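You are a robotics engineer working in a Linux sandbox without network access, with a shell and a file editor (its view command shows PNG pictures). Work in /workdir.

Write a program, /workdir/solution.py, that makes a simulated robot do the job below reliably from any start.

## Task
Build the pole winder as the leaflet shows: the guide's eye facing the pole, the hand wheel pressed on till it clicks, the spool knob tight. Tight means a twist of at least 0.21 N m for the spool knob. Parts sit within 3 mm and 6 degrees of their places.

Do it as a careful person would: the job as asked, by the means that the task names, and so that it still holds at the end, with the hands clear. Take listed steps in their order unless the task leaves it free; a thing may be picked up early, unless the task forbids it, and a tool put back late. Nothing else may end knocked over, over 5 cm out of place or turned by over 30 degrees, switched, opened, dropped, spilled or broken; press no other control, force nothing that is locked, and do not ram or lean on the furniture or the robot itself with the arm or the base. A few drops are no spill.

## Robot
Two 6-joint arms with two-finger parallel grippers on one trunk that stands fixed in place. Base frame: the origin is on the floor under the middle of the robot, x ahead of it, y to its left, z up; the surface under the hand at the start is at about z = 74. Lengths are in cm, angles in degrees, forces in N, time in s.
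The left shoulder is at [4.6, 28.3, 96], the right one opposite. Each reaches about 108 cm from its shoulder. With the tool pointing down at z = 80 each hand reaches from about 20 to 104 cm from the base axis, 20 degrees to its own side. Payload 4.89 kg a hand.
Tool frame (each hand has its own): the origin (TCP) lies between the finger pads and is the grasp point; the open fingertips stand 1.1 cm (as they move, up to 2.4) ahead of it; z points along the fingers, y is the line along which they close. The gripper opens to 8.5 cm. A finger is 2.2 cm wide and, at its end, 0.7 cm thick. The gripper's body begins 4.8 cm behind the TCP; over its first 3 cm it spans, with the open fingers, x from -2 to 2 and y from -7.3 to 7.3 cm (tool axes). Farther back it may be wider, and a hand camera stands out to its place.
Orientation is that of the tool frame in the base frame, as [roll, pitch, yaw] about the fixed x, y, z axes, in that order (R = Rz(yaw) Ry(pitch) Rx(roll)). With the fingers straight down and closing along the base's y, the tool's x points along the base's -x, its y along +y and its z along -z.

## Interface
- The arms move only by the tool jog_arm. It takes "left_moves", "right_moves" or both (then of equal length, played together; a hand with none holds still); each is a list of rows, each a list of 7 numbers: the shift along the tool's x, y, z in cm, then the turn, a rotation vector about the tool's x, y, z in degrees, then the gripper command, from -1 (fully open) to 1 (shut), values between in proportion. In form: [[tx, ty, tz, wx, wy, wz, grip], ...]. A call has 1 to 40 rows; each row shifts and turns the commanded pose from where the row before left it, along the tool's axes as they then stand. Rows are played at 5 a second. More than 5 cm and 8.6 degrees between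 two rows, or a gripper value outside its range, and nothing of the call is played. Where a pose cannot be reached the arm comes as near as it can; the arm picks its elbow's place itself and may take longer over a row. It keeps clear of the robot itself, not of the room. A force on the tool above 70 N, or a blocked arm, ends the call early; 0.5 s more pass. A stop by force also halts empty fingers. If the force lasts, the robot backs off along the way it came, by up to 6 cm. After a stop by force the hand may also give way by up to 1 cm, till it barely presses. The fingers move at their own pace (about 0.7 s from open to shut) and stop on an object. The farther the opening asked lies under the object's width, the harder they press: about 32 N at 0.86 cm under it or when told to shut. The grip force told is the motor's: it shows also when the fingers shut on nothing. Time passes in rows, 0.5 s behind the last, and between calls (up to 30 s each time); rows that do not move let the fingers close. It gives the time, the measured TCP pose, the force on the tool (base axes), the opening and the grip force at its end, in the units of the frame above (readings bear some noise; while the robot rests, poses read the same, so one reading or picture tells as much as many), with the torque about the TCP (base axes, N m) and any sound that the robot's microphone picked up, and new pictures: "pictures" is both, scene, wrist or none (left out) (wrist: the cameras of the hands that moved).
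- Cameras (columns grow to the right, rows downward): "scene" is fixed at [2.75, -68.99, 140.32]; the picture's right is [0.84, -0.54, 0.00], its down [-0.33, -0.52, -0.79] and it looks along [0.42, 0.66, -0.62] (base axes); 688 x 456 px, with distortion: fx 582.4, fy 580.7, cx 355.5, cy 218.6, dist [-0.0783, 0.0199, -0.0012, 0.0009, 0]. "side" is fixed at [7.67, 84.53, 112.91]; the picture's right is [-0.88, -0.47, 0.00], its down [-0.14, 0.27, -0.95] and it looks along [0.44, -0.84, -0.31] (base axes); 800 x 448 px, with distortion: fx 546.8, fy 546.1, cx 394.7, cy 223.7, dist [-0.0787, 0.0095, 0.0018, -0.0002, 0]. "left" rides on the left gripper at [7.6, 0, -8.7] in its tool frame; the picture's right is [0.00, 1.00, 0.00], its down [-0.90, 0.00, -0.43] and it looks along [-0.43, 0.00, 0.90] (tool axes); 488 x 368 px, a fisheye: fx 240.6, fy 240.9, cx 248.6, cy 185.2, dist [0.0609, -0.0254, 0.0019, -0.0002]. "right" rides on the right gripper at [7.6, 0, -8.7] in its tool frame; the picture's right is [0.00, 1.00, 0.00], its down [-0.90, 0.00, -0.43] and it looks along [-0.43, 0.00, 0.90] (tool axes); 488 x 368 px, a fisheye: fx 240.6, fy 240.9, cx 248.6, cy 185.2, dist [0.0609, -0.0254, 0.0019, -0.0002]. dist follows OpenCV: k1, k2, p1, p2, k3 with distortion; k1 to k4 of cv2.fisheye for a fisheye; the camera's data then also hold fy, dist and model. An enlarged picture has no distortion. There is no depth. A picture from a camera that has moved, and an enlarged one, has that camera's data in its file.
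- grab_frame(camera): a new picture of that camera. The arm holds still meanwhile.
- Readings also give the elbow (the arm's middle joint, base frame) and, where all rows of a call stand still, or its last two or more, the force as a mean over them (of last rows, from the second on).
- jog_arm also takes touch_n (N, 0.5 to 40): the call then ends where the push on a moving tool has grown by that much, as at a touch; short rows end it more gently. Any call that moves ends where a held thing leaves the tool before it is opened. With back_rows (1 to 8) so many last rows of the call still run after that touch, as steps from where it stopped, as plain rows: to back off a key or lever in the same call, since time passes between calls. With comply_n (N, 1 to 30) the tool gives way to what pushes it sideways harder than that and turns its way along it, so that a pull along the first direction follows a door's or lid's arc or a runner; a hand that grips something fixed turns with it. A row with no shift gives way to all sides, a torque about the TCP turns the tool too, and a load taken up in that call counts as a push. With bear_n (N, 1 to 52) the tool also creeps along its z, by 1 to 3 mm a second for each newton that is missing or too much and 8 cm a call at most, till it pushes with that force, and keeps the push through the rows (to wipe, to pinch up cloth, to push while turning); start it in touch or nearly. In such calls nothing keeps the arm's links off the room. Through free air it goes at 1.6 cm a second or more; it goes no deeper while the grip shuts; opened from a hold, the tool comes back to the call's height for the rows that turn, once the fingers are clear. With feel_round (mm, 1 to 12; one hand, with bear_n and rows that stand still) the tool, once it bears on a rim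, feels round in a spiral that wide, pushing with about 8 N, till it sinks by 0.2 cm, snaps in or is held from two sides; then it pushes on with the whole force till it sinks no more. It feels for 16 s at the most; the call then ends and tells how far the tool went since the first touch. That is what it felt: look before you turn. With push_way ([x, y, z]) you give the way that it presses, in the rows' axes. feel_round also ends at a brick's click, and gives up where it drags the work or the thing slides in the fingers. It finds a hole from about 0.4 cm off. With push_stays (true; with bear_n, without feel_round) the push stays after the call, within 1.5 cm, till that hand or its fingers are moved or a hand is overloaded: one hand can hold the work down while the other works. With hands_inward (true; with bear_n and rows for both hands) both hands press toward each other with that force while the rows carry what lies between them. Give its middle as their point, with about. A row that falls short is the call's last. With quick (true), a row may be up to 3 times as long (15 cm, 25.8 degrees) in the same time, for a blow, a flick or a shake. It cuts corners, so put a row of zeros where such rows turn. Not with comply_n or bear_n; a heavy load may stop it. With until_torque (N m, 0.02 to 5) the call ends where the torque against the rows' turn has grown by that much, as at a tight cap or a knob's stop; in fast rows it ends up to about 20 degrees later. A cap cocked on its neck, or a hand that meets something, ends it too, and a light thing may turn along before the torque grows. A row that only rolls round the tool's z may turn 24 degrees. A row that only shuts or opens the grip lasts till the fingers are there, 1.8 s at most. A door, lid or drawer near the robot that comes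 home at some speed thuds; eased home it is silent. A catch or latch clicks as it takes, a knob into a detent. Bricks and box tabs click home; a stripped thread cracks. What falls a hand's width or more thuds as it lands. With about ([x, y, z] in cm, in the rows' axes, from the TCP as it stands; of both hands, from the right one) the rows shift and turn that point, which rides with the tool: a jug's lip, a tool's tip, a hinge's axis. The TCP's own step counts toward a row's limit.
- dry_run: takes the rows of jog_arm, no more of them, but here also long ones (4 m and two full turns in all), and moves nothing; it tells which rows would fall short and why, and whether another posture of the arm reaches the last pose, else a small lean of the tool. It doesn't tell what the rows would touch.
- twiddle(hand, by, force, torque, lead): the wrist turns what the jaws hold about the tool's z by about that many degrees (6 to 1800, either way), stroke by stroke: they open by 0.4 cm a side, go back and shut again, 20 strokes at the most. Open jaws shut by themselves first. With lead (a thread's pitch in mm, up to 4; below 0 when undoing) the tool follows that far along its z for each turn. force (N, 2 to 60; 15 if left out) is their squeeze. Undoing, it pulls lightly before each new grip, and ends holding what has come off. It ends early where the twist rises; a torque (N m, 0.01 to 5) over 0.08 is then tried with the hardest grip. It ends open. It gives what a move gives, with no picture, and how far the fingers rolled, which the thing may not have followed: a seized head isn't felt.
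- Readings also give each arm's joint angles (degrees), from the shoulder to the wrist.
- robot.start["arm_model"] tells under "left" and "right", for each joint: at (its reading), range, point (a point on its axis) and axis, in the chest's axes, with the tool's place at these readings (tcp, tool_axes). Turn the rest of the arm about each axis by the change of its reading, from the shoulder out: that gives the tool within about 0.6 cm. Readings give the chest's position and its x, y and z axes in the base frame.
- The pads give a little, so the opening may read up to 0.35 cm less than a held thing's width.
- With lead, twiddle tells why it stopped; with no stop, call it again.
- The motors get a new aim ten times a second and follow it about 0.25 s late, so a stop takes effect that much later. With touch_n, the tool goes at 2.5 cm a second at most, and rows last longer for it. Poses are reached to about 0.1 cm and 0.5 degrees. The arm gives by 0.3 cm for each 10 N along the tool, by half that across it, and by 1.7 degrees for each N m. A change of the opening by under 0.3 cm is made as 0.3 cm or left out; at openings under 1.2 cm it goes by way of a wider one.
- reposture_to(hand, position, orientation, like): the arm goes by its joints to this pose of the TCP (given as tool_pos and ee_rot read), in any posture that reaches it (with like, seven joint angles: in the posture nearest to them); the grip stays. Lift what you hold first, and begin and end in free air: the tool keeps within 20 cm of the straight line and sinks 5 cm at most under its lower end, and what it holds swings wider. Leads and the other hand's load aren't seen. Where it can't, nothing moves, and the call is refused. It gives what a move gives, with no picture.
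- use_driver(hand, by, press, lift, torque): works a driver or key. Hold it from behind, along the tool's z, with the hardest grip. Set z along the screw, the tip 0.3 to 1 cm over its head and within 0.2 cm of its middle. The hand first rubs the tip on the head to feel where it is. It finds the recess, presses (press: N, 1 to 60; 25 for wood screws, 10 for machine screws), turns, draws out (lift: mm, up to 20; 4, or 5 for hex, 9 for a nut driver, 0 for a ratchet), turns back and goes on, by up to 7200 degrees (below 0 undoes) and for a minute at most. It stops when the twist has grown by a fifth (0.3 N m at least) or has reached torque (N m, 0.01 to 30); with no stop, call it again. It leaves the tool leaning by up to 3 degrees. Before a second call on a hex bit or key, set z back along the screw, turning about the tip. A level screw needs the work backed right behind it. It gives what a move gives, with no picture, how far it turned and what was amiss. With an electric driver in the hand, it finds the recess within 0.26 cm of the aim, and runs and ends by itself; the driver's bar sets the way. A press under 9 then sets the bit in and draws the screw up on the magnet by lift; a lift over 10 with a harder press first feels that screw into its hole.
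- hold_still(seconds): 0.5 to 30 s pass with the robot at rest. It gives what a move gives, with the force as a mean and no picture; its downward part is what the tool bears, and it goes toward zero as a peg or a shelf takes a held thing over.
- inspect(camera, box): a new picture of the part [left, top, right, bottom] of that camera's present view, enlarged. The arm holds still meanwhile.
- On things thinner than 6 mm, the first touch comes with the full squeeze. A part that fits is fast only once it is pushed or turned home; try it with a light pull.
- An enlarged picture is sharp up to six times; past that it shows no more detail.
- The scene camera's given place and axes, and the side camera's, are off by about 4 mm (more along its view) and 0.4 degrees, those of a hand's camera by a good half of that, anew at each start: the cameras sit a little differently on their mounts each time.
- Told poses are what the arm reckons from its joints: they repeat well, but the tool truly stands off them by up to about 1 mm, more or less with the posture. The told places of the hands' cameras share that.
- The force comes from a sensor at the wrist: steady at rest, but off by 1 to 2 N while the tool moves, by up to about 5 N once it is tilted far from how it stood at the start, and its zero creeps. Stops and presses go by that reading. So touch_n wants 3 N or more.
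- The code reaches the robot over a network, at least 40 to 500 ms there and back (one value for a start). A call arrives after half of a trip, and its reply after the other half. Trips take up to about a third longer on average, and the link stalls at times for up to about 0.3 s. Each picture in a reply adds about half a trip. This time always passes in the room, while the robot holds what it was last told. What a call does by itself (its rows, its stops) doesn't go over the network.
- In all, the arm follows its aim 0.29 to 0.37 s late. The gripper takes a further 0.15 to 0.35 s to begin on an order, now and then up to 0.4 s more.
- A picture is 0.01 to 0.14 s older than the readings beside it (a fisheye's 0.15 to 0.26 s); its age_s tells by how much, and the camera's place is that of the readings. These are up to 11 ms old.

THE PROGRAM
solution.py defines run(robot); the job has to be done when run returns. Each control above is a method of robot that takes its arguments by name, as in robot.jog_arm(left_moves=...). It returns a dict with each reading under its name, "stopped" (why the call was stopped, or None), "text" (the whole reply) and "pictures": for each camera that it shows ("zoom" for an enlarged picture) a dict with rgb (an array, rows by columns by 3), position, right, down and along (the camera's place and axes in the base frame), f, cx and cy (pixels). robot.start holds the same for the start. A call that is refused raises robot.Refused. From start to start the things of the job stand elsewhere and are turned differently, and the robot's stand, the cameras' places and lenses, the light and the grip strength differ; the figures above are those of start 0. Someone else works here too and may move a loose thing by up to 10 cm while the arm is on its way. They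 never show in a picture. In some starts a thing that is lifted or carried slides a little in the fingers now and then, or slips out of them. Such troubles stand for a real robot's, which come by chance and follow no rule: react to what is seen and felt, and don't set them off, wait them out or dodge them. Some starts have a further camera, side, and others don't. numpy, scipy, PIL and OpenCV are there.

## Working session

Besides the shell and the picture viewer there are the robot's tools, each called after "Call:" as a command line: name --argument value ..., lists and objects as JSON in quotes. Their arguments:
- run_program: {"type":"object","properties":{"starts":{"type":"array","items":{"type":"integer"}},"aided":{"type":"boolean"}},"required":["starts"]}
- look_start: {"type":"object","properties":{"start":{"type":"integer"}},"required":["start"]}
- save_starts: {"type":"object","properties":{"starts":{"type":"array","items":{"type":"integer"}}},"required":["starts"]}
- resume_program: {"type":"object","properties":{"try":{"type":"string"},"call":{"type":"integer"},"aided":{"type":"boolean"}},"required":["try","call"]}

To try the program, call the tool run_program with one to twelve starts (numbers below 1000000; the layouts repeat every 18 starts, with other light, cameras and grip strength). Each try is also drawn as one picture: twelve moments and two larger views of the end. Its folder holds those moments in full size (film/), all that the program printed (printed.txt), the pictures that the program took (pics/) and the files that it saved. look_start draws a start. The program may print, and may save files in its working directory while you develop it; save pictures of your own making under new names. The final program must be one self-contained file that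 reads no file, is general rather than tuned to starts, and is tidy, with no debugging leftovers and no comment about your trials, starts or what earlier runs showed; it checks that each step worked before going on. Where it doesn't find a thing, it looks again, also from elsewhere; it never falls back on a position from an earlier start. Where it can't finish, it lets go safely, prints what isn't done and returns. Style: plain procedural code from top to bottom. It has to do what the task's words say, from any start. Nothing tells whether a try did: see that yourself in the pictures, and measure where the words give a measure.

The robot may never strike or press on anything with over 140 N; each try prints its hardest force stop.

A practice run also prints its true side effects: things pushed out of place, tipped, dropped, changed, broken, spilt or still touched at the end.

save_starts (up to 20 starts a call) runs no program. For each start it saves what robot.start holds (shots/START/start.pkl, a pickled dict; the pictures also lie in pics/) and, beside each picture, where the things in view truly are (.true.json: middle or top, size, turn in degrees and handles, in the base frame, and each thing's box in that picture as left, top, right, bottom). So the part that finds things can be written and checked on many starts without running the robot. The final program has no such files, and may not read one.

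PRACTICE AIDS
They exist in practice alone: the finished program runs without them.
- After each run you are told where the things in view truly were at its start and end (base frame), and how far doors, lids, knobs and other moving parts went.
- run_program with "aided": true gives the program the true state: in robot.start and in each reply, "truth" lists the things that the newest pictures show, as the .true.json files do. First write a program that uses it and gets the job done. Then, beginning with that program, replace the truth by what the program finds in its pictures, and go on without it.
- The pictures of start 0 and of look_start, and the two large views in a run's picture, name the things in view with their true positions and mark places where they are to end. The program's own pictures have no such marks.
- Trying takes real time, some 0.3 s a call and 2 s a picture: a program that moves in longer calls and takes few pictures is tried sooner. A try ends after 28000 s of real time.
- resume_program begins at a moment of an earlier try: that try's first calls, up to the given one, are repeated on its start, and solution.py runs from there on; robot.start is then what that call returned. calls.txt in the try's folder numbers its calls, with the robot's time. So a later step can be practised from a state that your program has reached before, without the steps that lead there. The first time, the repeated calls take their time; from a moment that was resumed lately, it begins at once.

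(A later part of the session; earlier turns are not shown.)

View /tmp/m.png

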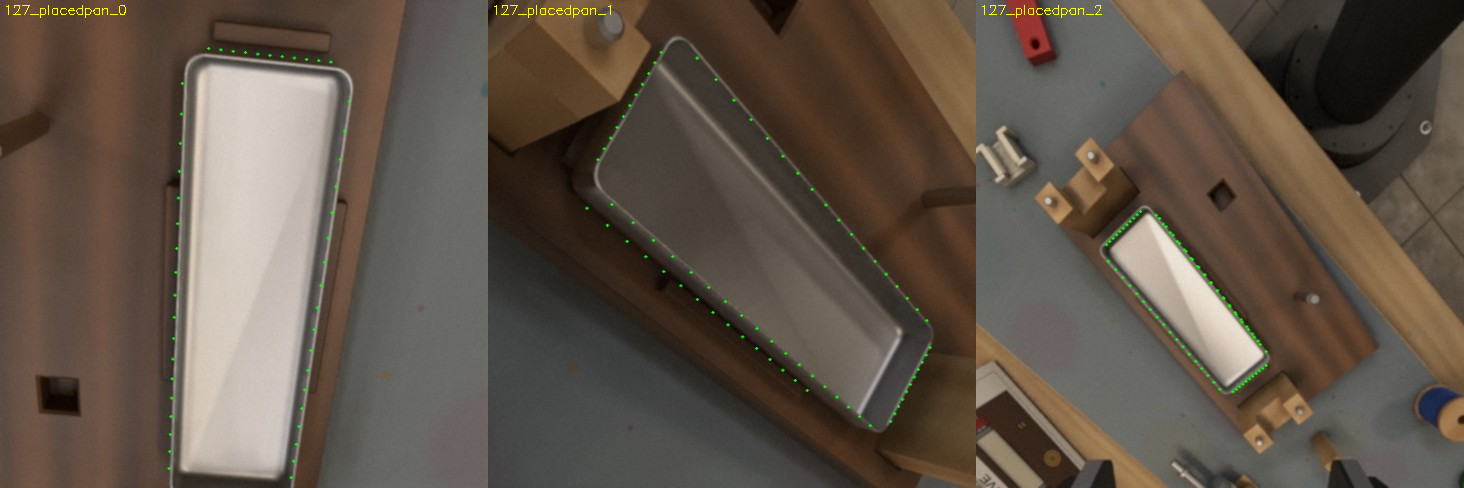

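```bash
cd /workdir && wc -l src/*.py
```

```text
   58 src/a_head.py
  164 src/b_shapes.py
  282 src/c_fit.py
   90 src/d_arm.py
   82 src/e_move.py
  200 src/f_world.py
  251 src/g_plan.py
  222 src/h_look.py
  406 src/i_hands.py
  130 src/j_job.py
 1885 total
```

```bash
cd /workdir && cat src/j_job.py
```

```text
# ---------------------------------------------------------------- the job

def place_of(name):
    """A part's place in the winder."""
    kind, number = kind_of(name), name[-1]
    if kind == "pole":
        first, second = (apply(inverse(things["base"]) @ things[f"bearing {k}"], SHAFT_SEAT * Z) for k in (1, 2))
        return dict(support="base", pose=pose((first + second) / 2, 90 * np.cross(Z, unit(second - first))), depth=3.0)
    support, at, mouth = {
        "upright": ("base", (UPRIGHT_AT if number == "2" else -UPRIGHT_AT, POLE_LINE, SOCKET_FLOOR), BASE_TOP),
        "pan": ("base", (0, POLE_LINE, BASE_TOP), 3.2),
        "bearing": (f"upright {number}", (0, 0, NOTCH), PRONG_TOP),
        "keeper": (f"upright {number}", (0, 0, PRONG_TOP), 10.78),
        "wheel": ("pole", (0, 0, COLLAR), SHAFT_END),
        "pad": ("base", (*POST_AT, BASE_TOP), POST_TOP),
        "spool": ("base", (*POST_AT, 3.55), POST_TOP),
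        "knob": ("base", (*POST_AT, 9.04), POST_TOP),
        "guide": ("base", (*GUIDE_AT, SOCKET_FLOOR), BASE_TOP)}[kind]
    return dict(support=support, pose=pose(at), depth=mouth - at[2])


def find_again(name):
    """Looks for a part afresh: in its place, if it was last seen there, or else wherever it lies."""
    place = place_of(name)
    near = last_seen.get(name, middle_of("base"))
    if np.linalg.norm((near - aim(place)[:3, 3])[:2]) < 4:
        pics = two_looks(aim(place)[:3, 3], max(shape_named(name)["size"].max() / 2, 6), 30)
        pics += look_over(middle_of("base"), 17, 36)
        if sight_placed(name, place, pics):
            return True
    if not search(name, near):
        return False
    find_knocked(name)
    return True


def plan_for(name, odd=False):
    """Parks both hands and plans the next carry of a part; None if there is no way."""
    for hand in HANDS:
        park(hand)
    place = place_of(name)
    goal, way = aim(place, LET_FALL.get(name, 0)), way_out(place)
    hands = HANDS if name != "wheel" else ["left" if np.cross(goal[:3, 3], way)[2] > 0 else "right"]
    return plan_carry(name, goal, way, place["depth"], hands, odd)


def plan_after_looking(name):
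    """Looks again at a part that seems out of reach, and at what is in the way, and plans with every grip."""
    if "leaflet" not in things and apply(inverse(things["board"]), middle_of(name))[1] > 8:
        find_leaflet()
    last_seen[name] = middle_of(name)
    return plan_for(name, odd=True) or (plan_for(name, odd=True) if find_again(name) else None)


def bring(name, good_match):
    """Takes a part and puts it into its place or, on the way there, onto a spare one; False if there is no way."""
    if name == "pole":
        tell_pole_ends()
    plan = plan_for(name) or plan_after_looking(name)
    if plan and take(name, plan, good_match):
        place = on_board_at(plan["spare"]) if "spare" in plan else place_of(name)
        put(plan["hand"], dict(place, pose=place["pose"] @ plan["put"]))
        if plan["hand"] in held:
            put_aside(plan["hand"])
    return plan is not None


def state_of(name):
    """Whether a part is "home", "part way" in, "loose" or, if it isn't noted, "unseen"."""
    if name not in things:
        return "unseen"
    place = place_of(name)
    things[name] = nearest_likeness(name, things[name], aim(place))
    out, beside, turn = offset(name, place)
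    if name in fastened and np.hypot(out, beside) < 1.2 and turn < 10:
        return "home"
    if name not in TO_FASTEN and np.hypot(out, beside) < 0.3 and turn < 5 and not is_askew(name, place):
        return "home"
    return "part way" if -1 < out < place["depth"] and beside < 0.6 else "loose"


def fit_part(name):
    """Brings one part to its place in the winder, in several goes if need be; False if it can't."""
    for go in range(8):
        if state_of(name) in ("unseen", "part way") and not find_again(name):
            return False
        if state_of(name) == "home":
            fitted.append(name)
            if name == "pole":
                things[name] = aim(place_of(name))      # its bearings tell its line better than its outline does
            return True
        is_part_way = state_of(name) == "part way"
        if name in fastened or name == "wheel" and is_part_way or go == 7:
            return False
        if name == "pan" and is_part_way and go % 2:
            slide_off_rail(name)
        elif not bring(name, (SURE, CONVINCING)[go % 2]):
            return False


def build():
    for hand in HANDS:
        move(hand, [shifted(tool(hand), max(110 - tool(hand)[2, 3], 0) * Z)], 4.0)
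    for name in PARTS if survey() else ():
        if not fit_part(name):
            break


def finish():
    """Sets down what a hand still holds, and takes both hands clear."""
    for hand in list(held):
        put_aside(hand)
    for hand in HANDS:
        if reading[hand + "_gripper_force"] > 1.5:
            let_go(hand, opening(hand))
        park(hand)


def run(robot):
    link["robot"] = robot
    reading.update(robot.start)
    for hand in HANDS:
        order[hand], mount[hand], skew[hand] = -1.0, np.eye(4), np.zeros(6)
    for stage in (build, finish):
        try:
            stage()
        except robot.Refused as refusal:
            print("The robot refused:", refusal)
    missing = [name for name in PARTS if name not in fitted]
    print("Not done: " + ", ".join(missing) if missing else "The pole winder is built.")
```

```bash
cd /workdir && cat src/h_look.py
```

```text
# ---------------------------------------------------------------- moving about and looking

def travel(hand, goal):
    """Brings the tool to the goal round everything known; False if it didn't get there."""
    poses = route(hand, goal)
    return poses is not None and move(hand, list(poses), 4.5)


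def park(hand):
    """Takes a hand up and out to its side."""
    spots = [(44, 48), (44, 43), (34, 38), (52, 38), (34, 34), (34, 30)]
    goals = np.array([pose((x, side_of(hand) * y, 112), 180 * Y) for x, y in spots])
    costs = pose_costs(hand, goals, carried_by(hand), obstacles(hand)) + 0.5 * np.arange(len(goals))
    goals = goals[np.argsort(costs)[:np.isfinite(costs).sum()]]
    for _ in range(2):
        if any(gap(tool(hand), goal)[0] < 3 or travel(hand, goal) for goal in goals):
            return
        move(hand, [shifted(tool(hand), np.clip(112 - tool(hand)[2, 3], 0, 8) * Z)], touch_n=15)


def camera_pose(pic):
    u, _, v = np.linalg.svd(np.column_stack([pic["right"], pic["down"], pic["along"]]))
    T = pose(pic["position"])
    T[:3, :3] = u @ v
    return T


def picture(hand, points):
    """An enlarged picture, from where the hand's camera is, that takes in these points."""
    lens = link["robot"].start["pictures"][hand]
    v = apply(inverse(tool(hand) @ CAMERA), points)
    aside = np.linalg.norm(v[:, :2], axis=1, keepdims=True) + 1e-9
    off = np.arctan2(aside, v[:, 2:])
    pixels = [lens["cx"], lens["cy"]] + lens["f"] * off * (1 + lens["dist"][0] * off ** 2) * v[:, :2] / aside
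    size = np.array(lens["rgb"].shape[1::-1]) - 1
    low, high = np.clip([pixels.min(0), pixels.max(0)], 0, size)
    half = np.clip((high - low).max() / 2 + 5, 42, 140)
    middle = np.clip((low + high) / 2, half, size - half)
    pic = call("inspect", camera=hand, box=[int(p) for p in (*(middle - half), *(middle + half))])["pictures"]["zoom"]
    pic.update(hand=hand, told=camera_pose(pic), fingers=[(hand_solids(opening(h)), tool(h)) for h in HANDS])
    pic["T"] = true_camera(pic)
    return pic


def points_of(name, T, margin=0.0):
    """Points that span a thing at this pose, with a margin."""
    shape = shape_named(name)
    points = apply(T, shape["skin"][::1 + len(shape["skin"]) // 40, :3])
    corners = apply(T, shape["middle"] + (shape["size"] / 2 + margin) * list(product(SIDES, repeat=3)))
    return np.vstack([points, corners]) if margin else points


def take_view(hand, points, far, earlier, subject, lowest=0):
    """Aims the hand's camera at the points from far off, from a new side that shows the subject; False if it can't.
    The hand stays higher than lowest."""
    middle = (points.min(0) + points.max(0)) / 2
    screens = [(hand_solids(opening(other_hand(hand))), tool(other_hand(hand))), *others_than()]
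    tools, costs = [], []
    for tilt, azimuth in [(0, 0), *product((18, 36, 52), range(0, 360, 30))]:
        view = pose(middle, azimuth * Z) @ pose(turn=(180 - tilt) * Y) @ pose(-far * Z)
        unseen = np.any([hidden(apply(inverse(T), subject), apply(inverse(T), view[:3, 3]), solids)
                         for solids, T in screens], axis=0).mean() if len(subject) else 0
        alike = [np.exp(-(angle(pic["T"][:3, 3] - middle, -view[:3, 2]) / 40) ** 2) for pic in earlier]
        for roll in range(0, 360, 45):
            tools.append(view @ pose(turn=roll * Z) @ pose(turn=8 * Y) @ pose(-CAMERA[:3, 3]))
            costs.append(4 * unseen + 3 * sum(alike) + (tilt / 60) ** 2 + gap(tool(hand), tools[-1])[1] / 300)
    below = np.array([box(SLATE, (25, 300), 300, (-1, lowest))]), np.eye(4)
    costs = costs + pose_costs(hand, np.array(tools), carried_by(hand), [*obstacles(hand), below], 3.0)
    return any(travel(hand, tools[k]) for k in np.argsort(costs)[:8] if np.isfinite(costs[k]))


def look(hand, points, far, earlier=()):
    """Pictures (one or none) of the points from a new side, and from higher than any loose part."""
    subject = around(points.mean(0) + Z, 1.5) if np.ptp(points[:, 0]) < 20 else ()
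    return [picture(hand, points)] if take_view(hand, points, far, earlier, subject, level["board"] + 12) else []


def look_over(spot, radius, far, earlier=()):
    """Pictures (one or none) of the table about a spot, by the nearer hand that is free."""
    for hand in sorted(set(HANDS) - set(held), key=lambda hand: -side_of(hand) * spot[1]):
        if other_hand(hand) not in held:
            park(other_hand(hand))
        pics = look(hand, around(spot, radius), far, earlier)
        if pics:
            return pics
    return []


def two_looks(spot, radius, far):
    first = look_over(spot, radius, far)
    return first + look_over(spot, radius, far, first)


def detect(name, pics, middle, radius, fallen=False):
    """Notes where the pictures show a thing, after a closer look if they leave doubt; False if they don't show it."""
    shape, checked = shape_named(name), []
    for match, T in candidates(name, pics, middle, radius, fallen):
        spot, views = apply(T, shape["middle"]), pics
        if match < FAINT or len(checked) == 4:
            break
        if any(np.linalg.norm(spot - other) < 3 for other in checked):
            continue
        checked.append(spot)
        if match < (1 if fallen else CLEAR):
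            views = two_looks(spot, shape["size"].max() / 2 + 3, 32)
            match, T = [*candidates(name, views, spot, 3, fallen, [T]), (0, T)][0]
        if match > (CLEAR + CONVINCING) / 2:
            note(name, settled(name, T, views) if fallen else T)
            return True
    return False


def board_spots():
    return apply(things["board"], [(x, 0, 2) for x in (-32, -11, 11, 32)])


def find_board(pics):
    """Looks about the base for the board, adding to the pictures; False if it doesn't show."""
    for x, y in ((28, 0), (-28, 0), (36, 12), (-36, 12), (36, -12), (-36, -12)):
        pics += look_over(apply(things["base"], (x, y, 0)), 23, 50)
        found = candidates("board", pics, middle_of("base"), 40) if x < 0 else []
        if found and found[0][0] > CLEAR:
            break
    if not found or found[0][0] < FAINT:
        return False
    board = found[0][1]
    things["board"] = board if board[:2, 1] @ board[:2, 3] > 0 else board @ pose(turn=180 * Z)
    return True


def find_base_and_board():
    """Looks about for the base and the board and calibrates both arms on the base; gives the pictures."""
    pics = []
    for spot in ((56, 14), (56, -14), (86, 14), (86, -14), (45, 42), (45, -42), (85, 45), (85, -45)):
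        pics += look_over(np.array([*spot, level["board"]]), 23, 50)
        if detect("base", pics, (65, 0), np.array([50, 65])):
            break
    if "base" not in things or not find_board(pics):
        return None
    close = []
    for hand in HANDS:
        park(other_hand(hand))
        own = []
        for _ in range(6):
            own += look(hand, around(apply(things["base"], BASE_TOP * Z), 14.5), 36, own)
        close += own
    things["base"] = [*candidates("base", close[::2], middle_of("base"), 12), (0, things["base"])][0][1]
    calibrate(close)
    for pic in pics:
        pic["T"] = true_camera(pic)
    things["board"][2, 3] = level["board"]
    things["board"] = fit(SHAPES["board"], things["board"], pics, STANDING, COARSE)
    return pics + close


def survey():
    """Finds the base, the board and the loose parts; False without base and board."""
    pics = find_base_and_board()
    if pics is None:
        return False
    wanted = ("pole", "upright 1", "upright 2", "spool", "wheel", "keeper 1", "keeper 2", "pan", "bearing 1",
              "bearing 2", "pad", "knob", "guide")
    views = [[] for _ in board_spots()]
    for _ in range(3):
        for spot, earlier in zip(board_spots(), views):
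            earlier += look_over(spot, 19, 40, earlier)
        for name in wanted:
            if name not in things:
                detect(name, pics + sum(views, []), middle_of("board"), 52)
            if name == "pole" and name in things and "rest" not in things:
                x, y, _ = things["pole"][:3, 2]
                things["rest"] = pose((*things["pole"][:2, 3], level["board"]), np.degrees(np.arctan2(y, x)) * Z)
        if all(name in things for name in wanted):
            break
    return True


def tell_pole_ends():
    """Looks closely at both ends of the pole, and notes it with its collar at the end that shows one."""
    both, collar = [things["pole"], things["pole"] @ pose(turn=OVER)], SHAPES["collar"]
    pics = [pic for T in both for pic in look_over(apply(T, COLLAR * Z), 7, 28)]
    fits = [fit(SHAPES["pole"], T, pics, ROLLING, COARSE, others_than("pole")) for T in both]
    things["pole"] = max(fits, key=lambda T: quality(collar, T, pics, others_than()))


def search(name, near):
    """Looks for a part that is not where it was: near that place, then all over the board."""
    things.pop(name, None)
    pics = two_looks(near, 16, 36)
    if detect(name, pics, near, 20, fallen=True):
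        return True
    for y in (0, 9, -9):
        for spot in sorted(board_spots() + y * things["board"][:3, 1], key=lambda spot: np.linalg.norm(spot - near)):
            pics += look_over(spot, 21, 44, pics[-1:] if y else ())
        if detect(name, pics, middle_of("board"), 58, fallen=True):
            return True
    return False


def find_knocked(name):
    """Looks whether the loose parts about a fallen one still lie as they did, and for those that don't."""
    spot = middle_of(name)
    about = [part for part in PARTS if part in things and part not in (name, "pole", *fitted)
             and np.linalg.norm(middle_of(part) - spot) < 14]
    pics = two_looks(spot, 16, 36) if about else []
    for part in about if pics else ():
        last_seen[part] = middle_of(part)
        things[part] = fit(shape_named(part), things[part], pics, STANDING, COARSE, others_than(part))
        if belief(part, things[part], pics) < CLEAR:
            del things[part]
    for part in about:
        if part not in things:
            detect(part, pics, last_seen[part], 12, fallen=True)


def find_leaflet():
    pics = [pic for x in (-18, 0, 18) for pic in look_over(apply(things["board"], (x, 25, 8)), 24, 45)]
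    found = candidates("leaflet", pics, apply(things["board"], (0, 28, 0)), 16)
    if found and found[0][0] > CONVINCING:
        things["leaflet"] = found[0][1]
```

```bash
cd /workdir && cat src/i_hands.py
```

```text
# ---------------------------------------------------------------- taking parts

def nearest_likeness(name, T, to):
    return min(T @ likenesses(kind_of(name)), key=lambda like: gap(like, to)[1])


def last_look(hand, name):
    """Notes a part's pose more exactly from where the hand is; gives the quality of the match."""
    shape, was = shape_named(name), things[name]
    pics = [picture(hand, points_of(name, was, 1.0))]
    lies_level = np.abs(was[2, :3]).max() > 0.998
    spread = ROLLING if name == "pole" else STANDING if lies_level else (0.3, 0.3, 0.1, 4, 4, 10)
    starts = [was, *islice(scan(shape, shifted(was, middle_of(name) * [-1, -1, 0]), pics, middle_of(name), 1.5), 2)]
    T, match = best_fit(shape, starts, pics, spread, others_than(name))
    things[name] = nearest_likeness(name, T, was)
    return match


def holds(hand, width):
    return -0.6 < opening(hand) - width < 0.35 and reading[hand + "_gripper_force"] > 1.5


def let_go(hand, width):
    """Opens the fingers a little and draws the hand back along them."""
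    held.pop(hand, None)
    set_opening(hand, width + SLACK)
    move(hand, [tool(hand) @ pose(-RETREAT * Z)], 1.5)


def close_on(hand, grasp, width, soft=False):
    """Leads the open hand in along its fingers and shuts it; False, and back out, if it doesn't hold that width."""
    if move(hand, [grasp @ pose(-4 * Z)], 2.0, touch_n=10) and move(hand, [grasp], 0.4, touch_n=7):
        set_opening(hand, width - 0.5 if soft else 0)
        if holds(hand, width):
            return True
    let_go(hand, width)
    return False


def take(name, plan, good_match):
    """Picks a part up as planned; False if it isn't where it was noted or doesn't come into the fingers."""
    hand, width, grip = plan["hand"], plan["width"], plan["take"] @ plan["grip"]
    near = middle_of(name)
    order_opening(hand, width + SLACK)
    if not travel(hand, things[name] @ grip @ pose(-HOVER * Z)):
        return False
    if last_look(hand, name) < good_match:
        search(name, near)
        return False
    grasp = things[name] @ grip
    if not has_room(hand, [grasp], width + SLACK, name) or not close_on(hand, grasp, width, soft=name == "pad"):
        return False
    held[hand] = dict(name=name, width=width, seat=inverse(plan["grip"]))
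    del things[name]
    move(hand, [shifted(grasp, 1.0 * Z), shifted(grasp, 6.0 * Z)], 1.5)
    return not has_lost(hand)


def steady(hand, name):
    """Takes hold of a part that is to stay where it is."""
    cost, turns = access(hand, name, things[name], lift=0, retreat=RETREAT)
    grips, widths, costs = grips_of(kind_of(name))
    k = np.argmin(cost + costs)
    grasp = things[name] @ turns[k] @ grips[k]
    order_opening(hand, widths[k] + SLACK)
    return np.isfinite(cost[k]) and travel(hand, grasp @ pose(-RETREAT * Z)) and close_on(hand, grasp, widths[k])


def in_hand(hand):
    return tool(hand) @ held[hand]["seat"]


def has_lost(hand):
    """Whether the held part has left the fingers; if so, the hand draws back and the spot is noted."""
    if holds(hand, held[hand]["width"]):
        return False
    last_seen[held[hand]["name"]] = np.array([*in_hand(hand)[:2, 3], level["board"]])
    let_go(hand, held[hand]["width"])
    return True


# ---------------------------------------------------------------- seeing parts at their places
# A place is a dict: the "support" that takes the part, the part's "pose" in the support's frame, and the "depth"
# by which it slides in, against the support's z, to get there.

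IN_FINGERS = (0.5, 0.1, 0.5, 0.07, 8, 0.07)
PLAY = 0.45     # how far a fitted part can at most shift in its place
HALF_LENGTH = {"pan": 8.5 * X, "pole": UPRIGHT_AT * Z}


def aim(place, out=0.0):
    """The pose of a part that stands out so far from its place."""
    return things[place["support"]] @ pose(out * Z) @ place["pose"]


def way_out(place):
    return things[place["support"]][:3, 2]


def refit(name, pics, spread, screens=(), starts=()):
    """Brings a thing's pose up to date; False if the pictures don't show it near where it was."""
    T, match = best_fit(shape_named(name), [things[name], *starts], pics, spread, [*others_than(name), *screens])
    if match > CONVINCING:
        note(name, T)
    return match > CONVINCING


def pictures_of(points, hands):
    """Pictures of the points from where these hands are, and last a wide one of the base."""
    return [picture(hand, points) for hand in hands] + [picture(hands[-1], points_of("base", things["base"]))]


def sight_support(support, pics, screens):
    """Brings the poses of the base and of a support up to date, and shifts each picture's camera so that it sees
    the support just there; False if the base doesn't show."""
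    if support == "board":
        return True
    base = things["base"]
    moved = scan(SHAPES["base"], pose(base[2, 3] * Z), pics[-1:], base[:3, 3], 11)
    starts = [min(T, T @ pose(turn=180 * Z), key=lambda T: gap(T, base)[1]) for T in islice(moved, 2)]
    if not refit("base", pics, STANDING, screens, starts):
        return False
    if support != "base":
        was = things[support]
        play_ends = [was @ pose(s * 0.3 * Z) for s in SIDES if support == "pole"]
        refit(support, pics, (0.15, 0.15, 0.01, 0.02, 0.02, 0.02), screens, play_ends)
        if gap(things[support], aim(place_of(support)))[0] > PLAY:
            things[support] = was
    for pic in pics:
        seen = fit(shape_named(support), things[support], [pic], (0.1,) * 3 + (0.01,) * 3, FINE,
                   [*others_than(support), *screens])
        pic["T"] = things[support] @ inverse(seen) @ pic["T"]
    return True


def sight_held(hand, pics, least_gain=-1.0):
    """Brings the held part's seat in the fingers up to date: it may have slid or turned there. The seat stays as
    it is unless another matches the pictures better by least_gain."""
    shape, others, seat = shape_named(held[hand]["name"]), others_than(), held[hand]["seat"]

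    def fitting(T):
        T = fit(shape, T, pics, IN_FINGERS, COARSE + FINE, others, tool(hand))
        far, turn = gap(T @ pose(shape["middle"]), in_hand(hand) @ pose(shape["middle"]))
        return np.mean([quality(shape, T, [pic], others) for pic in pics]) - 0.04 * far - 0.0015 * turn, T

    fits = [fitting(in_hand(hand))]
    if fits[0][0] < 0.78 - max(least_gain, 0):
        slides = [x for x in np.arange(-4.9, 5, 0.7) if abs(x) < shape["size"].max() / 2]
        slips = [pose(1.5 * Z, turn * Y) @ pose((x, 0, z - 1.5))
                 for turn, x, z in product(range(-30, 31, 10), slides, np.arange(-0.7, 2.2, 0.7))]
        middle = apply(seat, shape["middle"])
        slips += [pose(middle, s * turn * Y) @ pose(-middle) for s in SIDES for turn in range(45, 106, 15)]
        fits += [fitting(T) for T in likeliest(shape, tool(hand) @ np.array(slips) @ seat, pics, others, 6)]
    match, seen = max(fits, key=lambda candidate: candidate[0])
    if match > fits[0][0] + least_gain:
        held[hand]["seat"] = inverse(tool(hand)) @ fitting(seen)[1]


def sight_placed(name, place, pics):
    """Notes a part that stands at its place or a little off it; False if the pictures don't show it there."""
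    shape = shape_named(name)
    sight_support(place["support"], pics, [(shape["solids"], aim(place))])
    starts = [aim(place, out) for out in np.arange(0.7, place["depth"], 0.7)]
    if name in HALF_LENGTH:
        starts += [aim(place, 0.4) @ pose(s * by * unit(HALF_LENGTH[name])) for s in SIDES for by in (0.7, 1.4, 2.1)]
    things[name] = aim(place)
    if refit(name, pics, (0.3, 0.3, 0.3, 3, 3, 3), (), starts):
        return True
    del things[name]
    return False


def offset(name, place):
    """How far a part stands out of its place, how far beside it, and by how many degrees it is turned."""
    T, goal = things[name], aim(place)
    x, y, z = (T - goal)[:3, 3] @ things[place["support"]][:3, :3]
    return z, np.hypot(x, y), gap(T, goal)[1] if shape_named(name)["spin"] else angle(T[:3, 2], goal[:3, 2])


def is_askew(name, place):
    """Whether an end of one of the long parts stands off its place."""
    ends = np.outer(SIDES, HALF_LENGTH.get(name, 0 * X))
    return np.linalg.norm(apply(things[name], ends) - apply(aim(place), ends), axis=1).max() > 0.4


# ---------------------------------------------------------------- putting parts in

KNOB_TWIST = 0.21       # N m, the least that counts as tight
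THREAD_PITCH = 1.25     # mm
THREAD_LENGTH = 0.65    # cm, by which the knob is screwed down
LET_FALL = {"pad": 2.0}     # how far over its place a part is let go, for the hand to stay clear of the pole


def load(hand):
    """The force on the tool that comes of its touching something."""
    return np.array(reading[hand + "_wrist_force"]) - tare[hand]


def unload(hand, way):
    """Draws back along way until the tool hardly presses."""
    for _ in range(3):
        if load(hand) @ way > 4:
            move(hand, [shifted(tool(hand), 0.035 * (load(hand) @ way - 1) * way)], 0.15)


def slide_in(hand, goal, way, depth):
    """Leads the held part in against way; False if it won't go home. Where it binds, the hand gives way to the side;
    where it bears on the rim, the hand feels round for the fit."""
    def at(out):
        return shifted(goal, out * way) @ inverse(held[hand]["seat"])

    def left_to_go():
        return (in_hand(hand) - goal)[:3, 3] @ way

    def is_over_with():
        return left_to_go() < 0.15 or not holds(hand, held[hand]["width"])

    move(hand, [at(depth + STAND_OFF / 2), at(depth + 0.35)], 0.6, touch_n=10)
    for _ in range(4):
        out = left_to_go()
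        stops = [tool(hand), at(max(out - 0.8, 0.3)), at(0.3), at(-0.3)] if out > 0.3 else [tool(hand), at(-0.3)]
        legs = [rows_through(hand, [a, b], step) for a, b, step in zip(stops, stops[1:], (0.12, 0.4, 0.12))]
        play(hand, sum(legs, []) + still(hand, 2), touch_n=8)
        out = left_to_go()
        for _ in range(8):
            if is_over_with() or load(hand) @ way > 12 or left_to_go() < out - 0.5:
                break
            aside = load(hand) - (load(hand) @ way) * way
            move(hand, [shifted(tool(hand), 0.02 * aside * (np.linalg.norm(aside) > 1.5) - 0.15 * way)], 0.1)
        if is_over_with():
            break
        unload(hand, way)
        if left_to_go() > out - 0.2:
            if left_to_go() < 0.45:
                break
            play(hand, still(hand, 5), bear_n=12, feel_round=3, push_way=[float(v) for v in -way @ tool(hand)[:3, :3]])
            unload(hand, way)
            if left_to_go() > out - 0.2:
                break
        goal = shifted(in_hand(hand), -left_to_go() * way)
    is_home = left_to_go() < 0.45
    unload(hand, way)
    return is_home


def press(hand, way):
    """Pushes against way, a little harder each time, till something clicks; False if nothing does."""
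    for _ in range(10):
        if "snap" not in sounds and load(hand) @ way < 35:
            play(hand, rows_through(hand, [tool(hand), shifted(tool(hand), -0.25 * way)], 0.1) + still(hand, 2))
    unload(hand, way)
    return "snap" in sounds


def press_wheel_on(hand, goal, way, depth):
    """Slides the wheel onto the pole, which the other hand holds, and presses it home: as it is held or, if it
    slides in the fingers, with their tips. False if it doesn't click."""
    helper = other_hand(hand)
    if not steady(helper, "pole"):
        return False
    width = opening(helper)
    sounds.clear()
    if slide_in(hand, goal, way, depth) and not press(hand, way):
        let_go(hand, held[hand]["width"])
        set_opening(hand, 0)
        tip = min(apply(tool(hand), [(s * 1.1, 0, fingertip(0.5)) for s in SIDES]), key=lambda point: point @ way)
        on_face = shifted(tool(hand), apply(goal, SHAPES["wheel"]["size"] * Z) - tip)
        move(hand, [shifted(on_face, 1.2 * way)], 0.5, touch_n=8)
        move(hand, [shifted(on_face, -0.5 * way)], 0.15, touch_n=5)
        press(hand, way)
    let_go(helper, width)
    return "snap" in sounds


def screw_knob_on(hand, goal, way, depth):
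    """Sets the knob on its post and turns it down till it is tight; False, with the knob taken off again, if it
    binds early or doesn't come tight."""
    if not slide_in(hand, shifted(goal, THREAD_LENGTH * way), way, depth - THREAD_LENGTH):
        return False
    rolled, whole_way = 0, 3600 * THREAD_LENGTH / THREAD_PITCH
    for margin in (1.55, 1.55, 1.55, 1.25):
        reply = call("twiddle", hand=hand, by=900, torque=margin * KNOB_TWIST, lead=THREAD_PITCH)
        rolled += reply["fingers rolled"]
        if reply["stopped"]:
            break
    if "twist" in (reply["stopped"] or "") and rolled > 0.8 * whole_way:
        return True
    for _ in range(2 + int(rolled / 700)):
        if call("twiddle", hand=hand, by=-700, lead=-THREAD_PITCH)["stopped"]:
            break
    set_opening(hand, 0)
    return False


def insert(hand, place):
    """Puts the held part into its place in the way that its kind asks for; False if it won't go home."""
    name, depth = held[hand]["name"], place["depth"]
    tare[hand] = np.array(reading[hand + "_wrist_force"])
    if place["support"] == "board":
        for out, step in ((0.8, 0.5), (-0.3, 0.12)):
            move(hand, [aim(place, out) @ inverse(held[hand]["seat"])], step, touch_n=5)
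        return True
    if name not in TO_FASTEN:
        over = LET_FALL.get(name, 0)
        return slide_in(hand, aim(place, over), way_out(place), depth - over)
    if (press_wheel_on if name == "wheel" else screw_knob_on)(hand, aim(place), way_out(place), depth):
        fastened.append(name)
    return name in fastened


def can_set_at(hand, place):
    """Whether the hand, as it holds the part now, can set it at this place and open there."""
    over = 0 if place["support"] == "board" else LET_FALL.get(held[hand]["name"], 0)
    tools = [aim(place, out) @ inverse(held[hand]["seat"]) for out in (over + 0.1, place["depth"] + STAND_OFF)]
    return has_room(hand, tools, held[hand]["width"] + 0.8)


def go_before(hand, place):
    """Brings the held part to where it waits before its place; False if it doesn't get there. The last stretch is
    straight, and begins with a look at how the part sits in the fingers."""
    def waiting(farther):
        return aim(place, place["depth"] + STAND_OFF + farther) @ inverse(held[hand]["seat"])

    out = (tool(hand) - waiting(0))[:3, 3] @ way_out(place)
    far, turn = gap(tool(hand), waiting(out))
    if far > 1.5 or turn > 15 or not -5 < out < 10:
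        stretch = np.array([waiting(farther) for farther in range(1, 10)])
        out = np.cumprod(np.isfinite(pose_costs(hand, stretch, carried_by(hand), obstacles(hand)))).sum()
        if not travel(hand, waiting(out)):
            return False
        sight_held(hand, [picture(hand, points_of(held[hand]["name"], in_hand(hand), 1.5))], 0.12)
    if not has_room(hand, [waiting(out), waiting(0)], held[hand]["width"]):
        return False
    return move(hand, [waiting(max(out, 0)), waiting(0)], 0.5, touch_n=10)


def put(hand, place):
    """Carries the held part to its place, puts it in and lets go; False if it is still held, was lost or isn't seen."""
    name, width, helper = held[hand]["name"], held[hand]["width"], other_hand(hand)
    views = []
    for _ in range(5):
        arrived = go_before(hand, place)
        if has_lost(hand):
            return False
        if not arrived:
            park(helper)
            continue
        meant = aim(place)
        site = np.vstack([points_of(name, meant, 1.5), points_of(name, in_hand(hand), 1.0)])
        hands = [hand]
        if take_view(helper, site, 30, [dict(T=tool(hand) @ CAMERA), *views], points_of(name, in_hand(hand))):
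            hands.append(helper)
        pics = pictures_of(site, hands)
        views.append(pics[-1])
        if not sight_support(place["support"], pics, [(shape_named(name)["solids"], in_hand(hand))]):
            continue
        sight_held(hand, pics[:len(hands)])
        if gap(aim(place), meant)[0] > 1.5:
            continue
        if not can_set_at(hand, place):
            park(helper)
            hands = [hand]
        if has_lost(hand) or not can_set_at(hand, place):
            return False
        if insert(hand, place) or hand not in held or not holds(hand, width):
            let_go(hand, width)
            last_seen[name] = aim(place)[:3, 3]
            return sight_placed(name, place, pictures_of(points_of(name, aim(place), 2.0), hands))
    go_before(hand, place)
    return False


def slide_off_rail(name):
    """Slides a part that rests with one end on a rail toward its low end, so that it can drop in."""
    along = things[name][:3, 0]
    downhill = -np.sign(along[2]) * unit(along * [1, 1, 0])
    for hand in sorted(HANDS, key=lambda hand: -side_of(hand) * middle_of(name)[1]):
        park(other_hand(hand))
        if steady(hand, name):
            move(hand, [shifted(tool(hand), 0.45 * downhill)], 0.1, touch_n=4)
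            let_go(hand, opening(hand))
            return


def on_board_at(T):
    return dict(support="board", pose=inverse(things["board"]) @ T, depth=1.0)


def put_aside(hand):
    """Sets the held part down on a free spot of the board: squarely if it can, or else just as it is held."""
    name = held[hand]["name"]
    park(other_hand(hand))
    spots = list(spare_places(name, tool(hand)[:3, 3]))
    places = (on_board_at(T @ turn) for T in spots for turn in likenesses(kind_of(name)))
    for place in islice(filter(lambda place: can_set_at(hand, place), places), 3):
        put(hand, place)
        if hand not in held:
            return
    for T in spots[:7]:
        if travel(hand, shifted(tool(hand), (T - in_hand(hand))[:3, 3] + 8 * Z)):
            break
    move(hand, [shifted(tool(hand), (level["board"] - tool(hand)[2, 3]) * Z)], 0.5, touch_n=5)
    last_seen[name] = in_hand(hand)[:3, 3]
    let_go(hand, held[hand]["width"])
```

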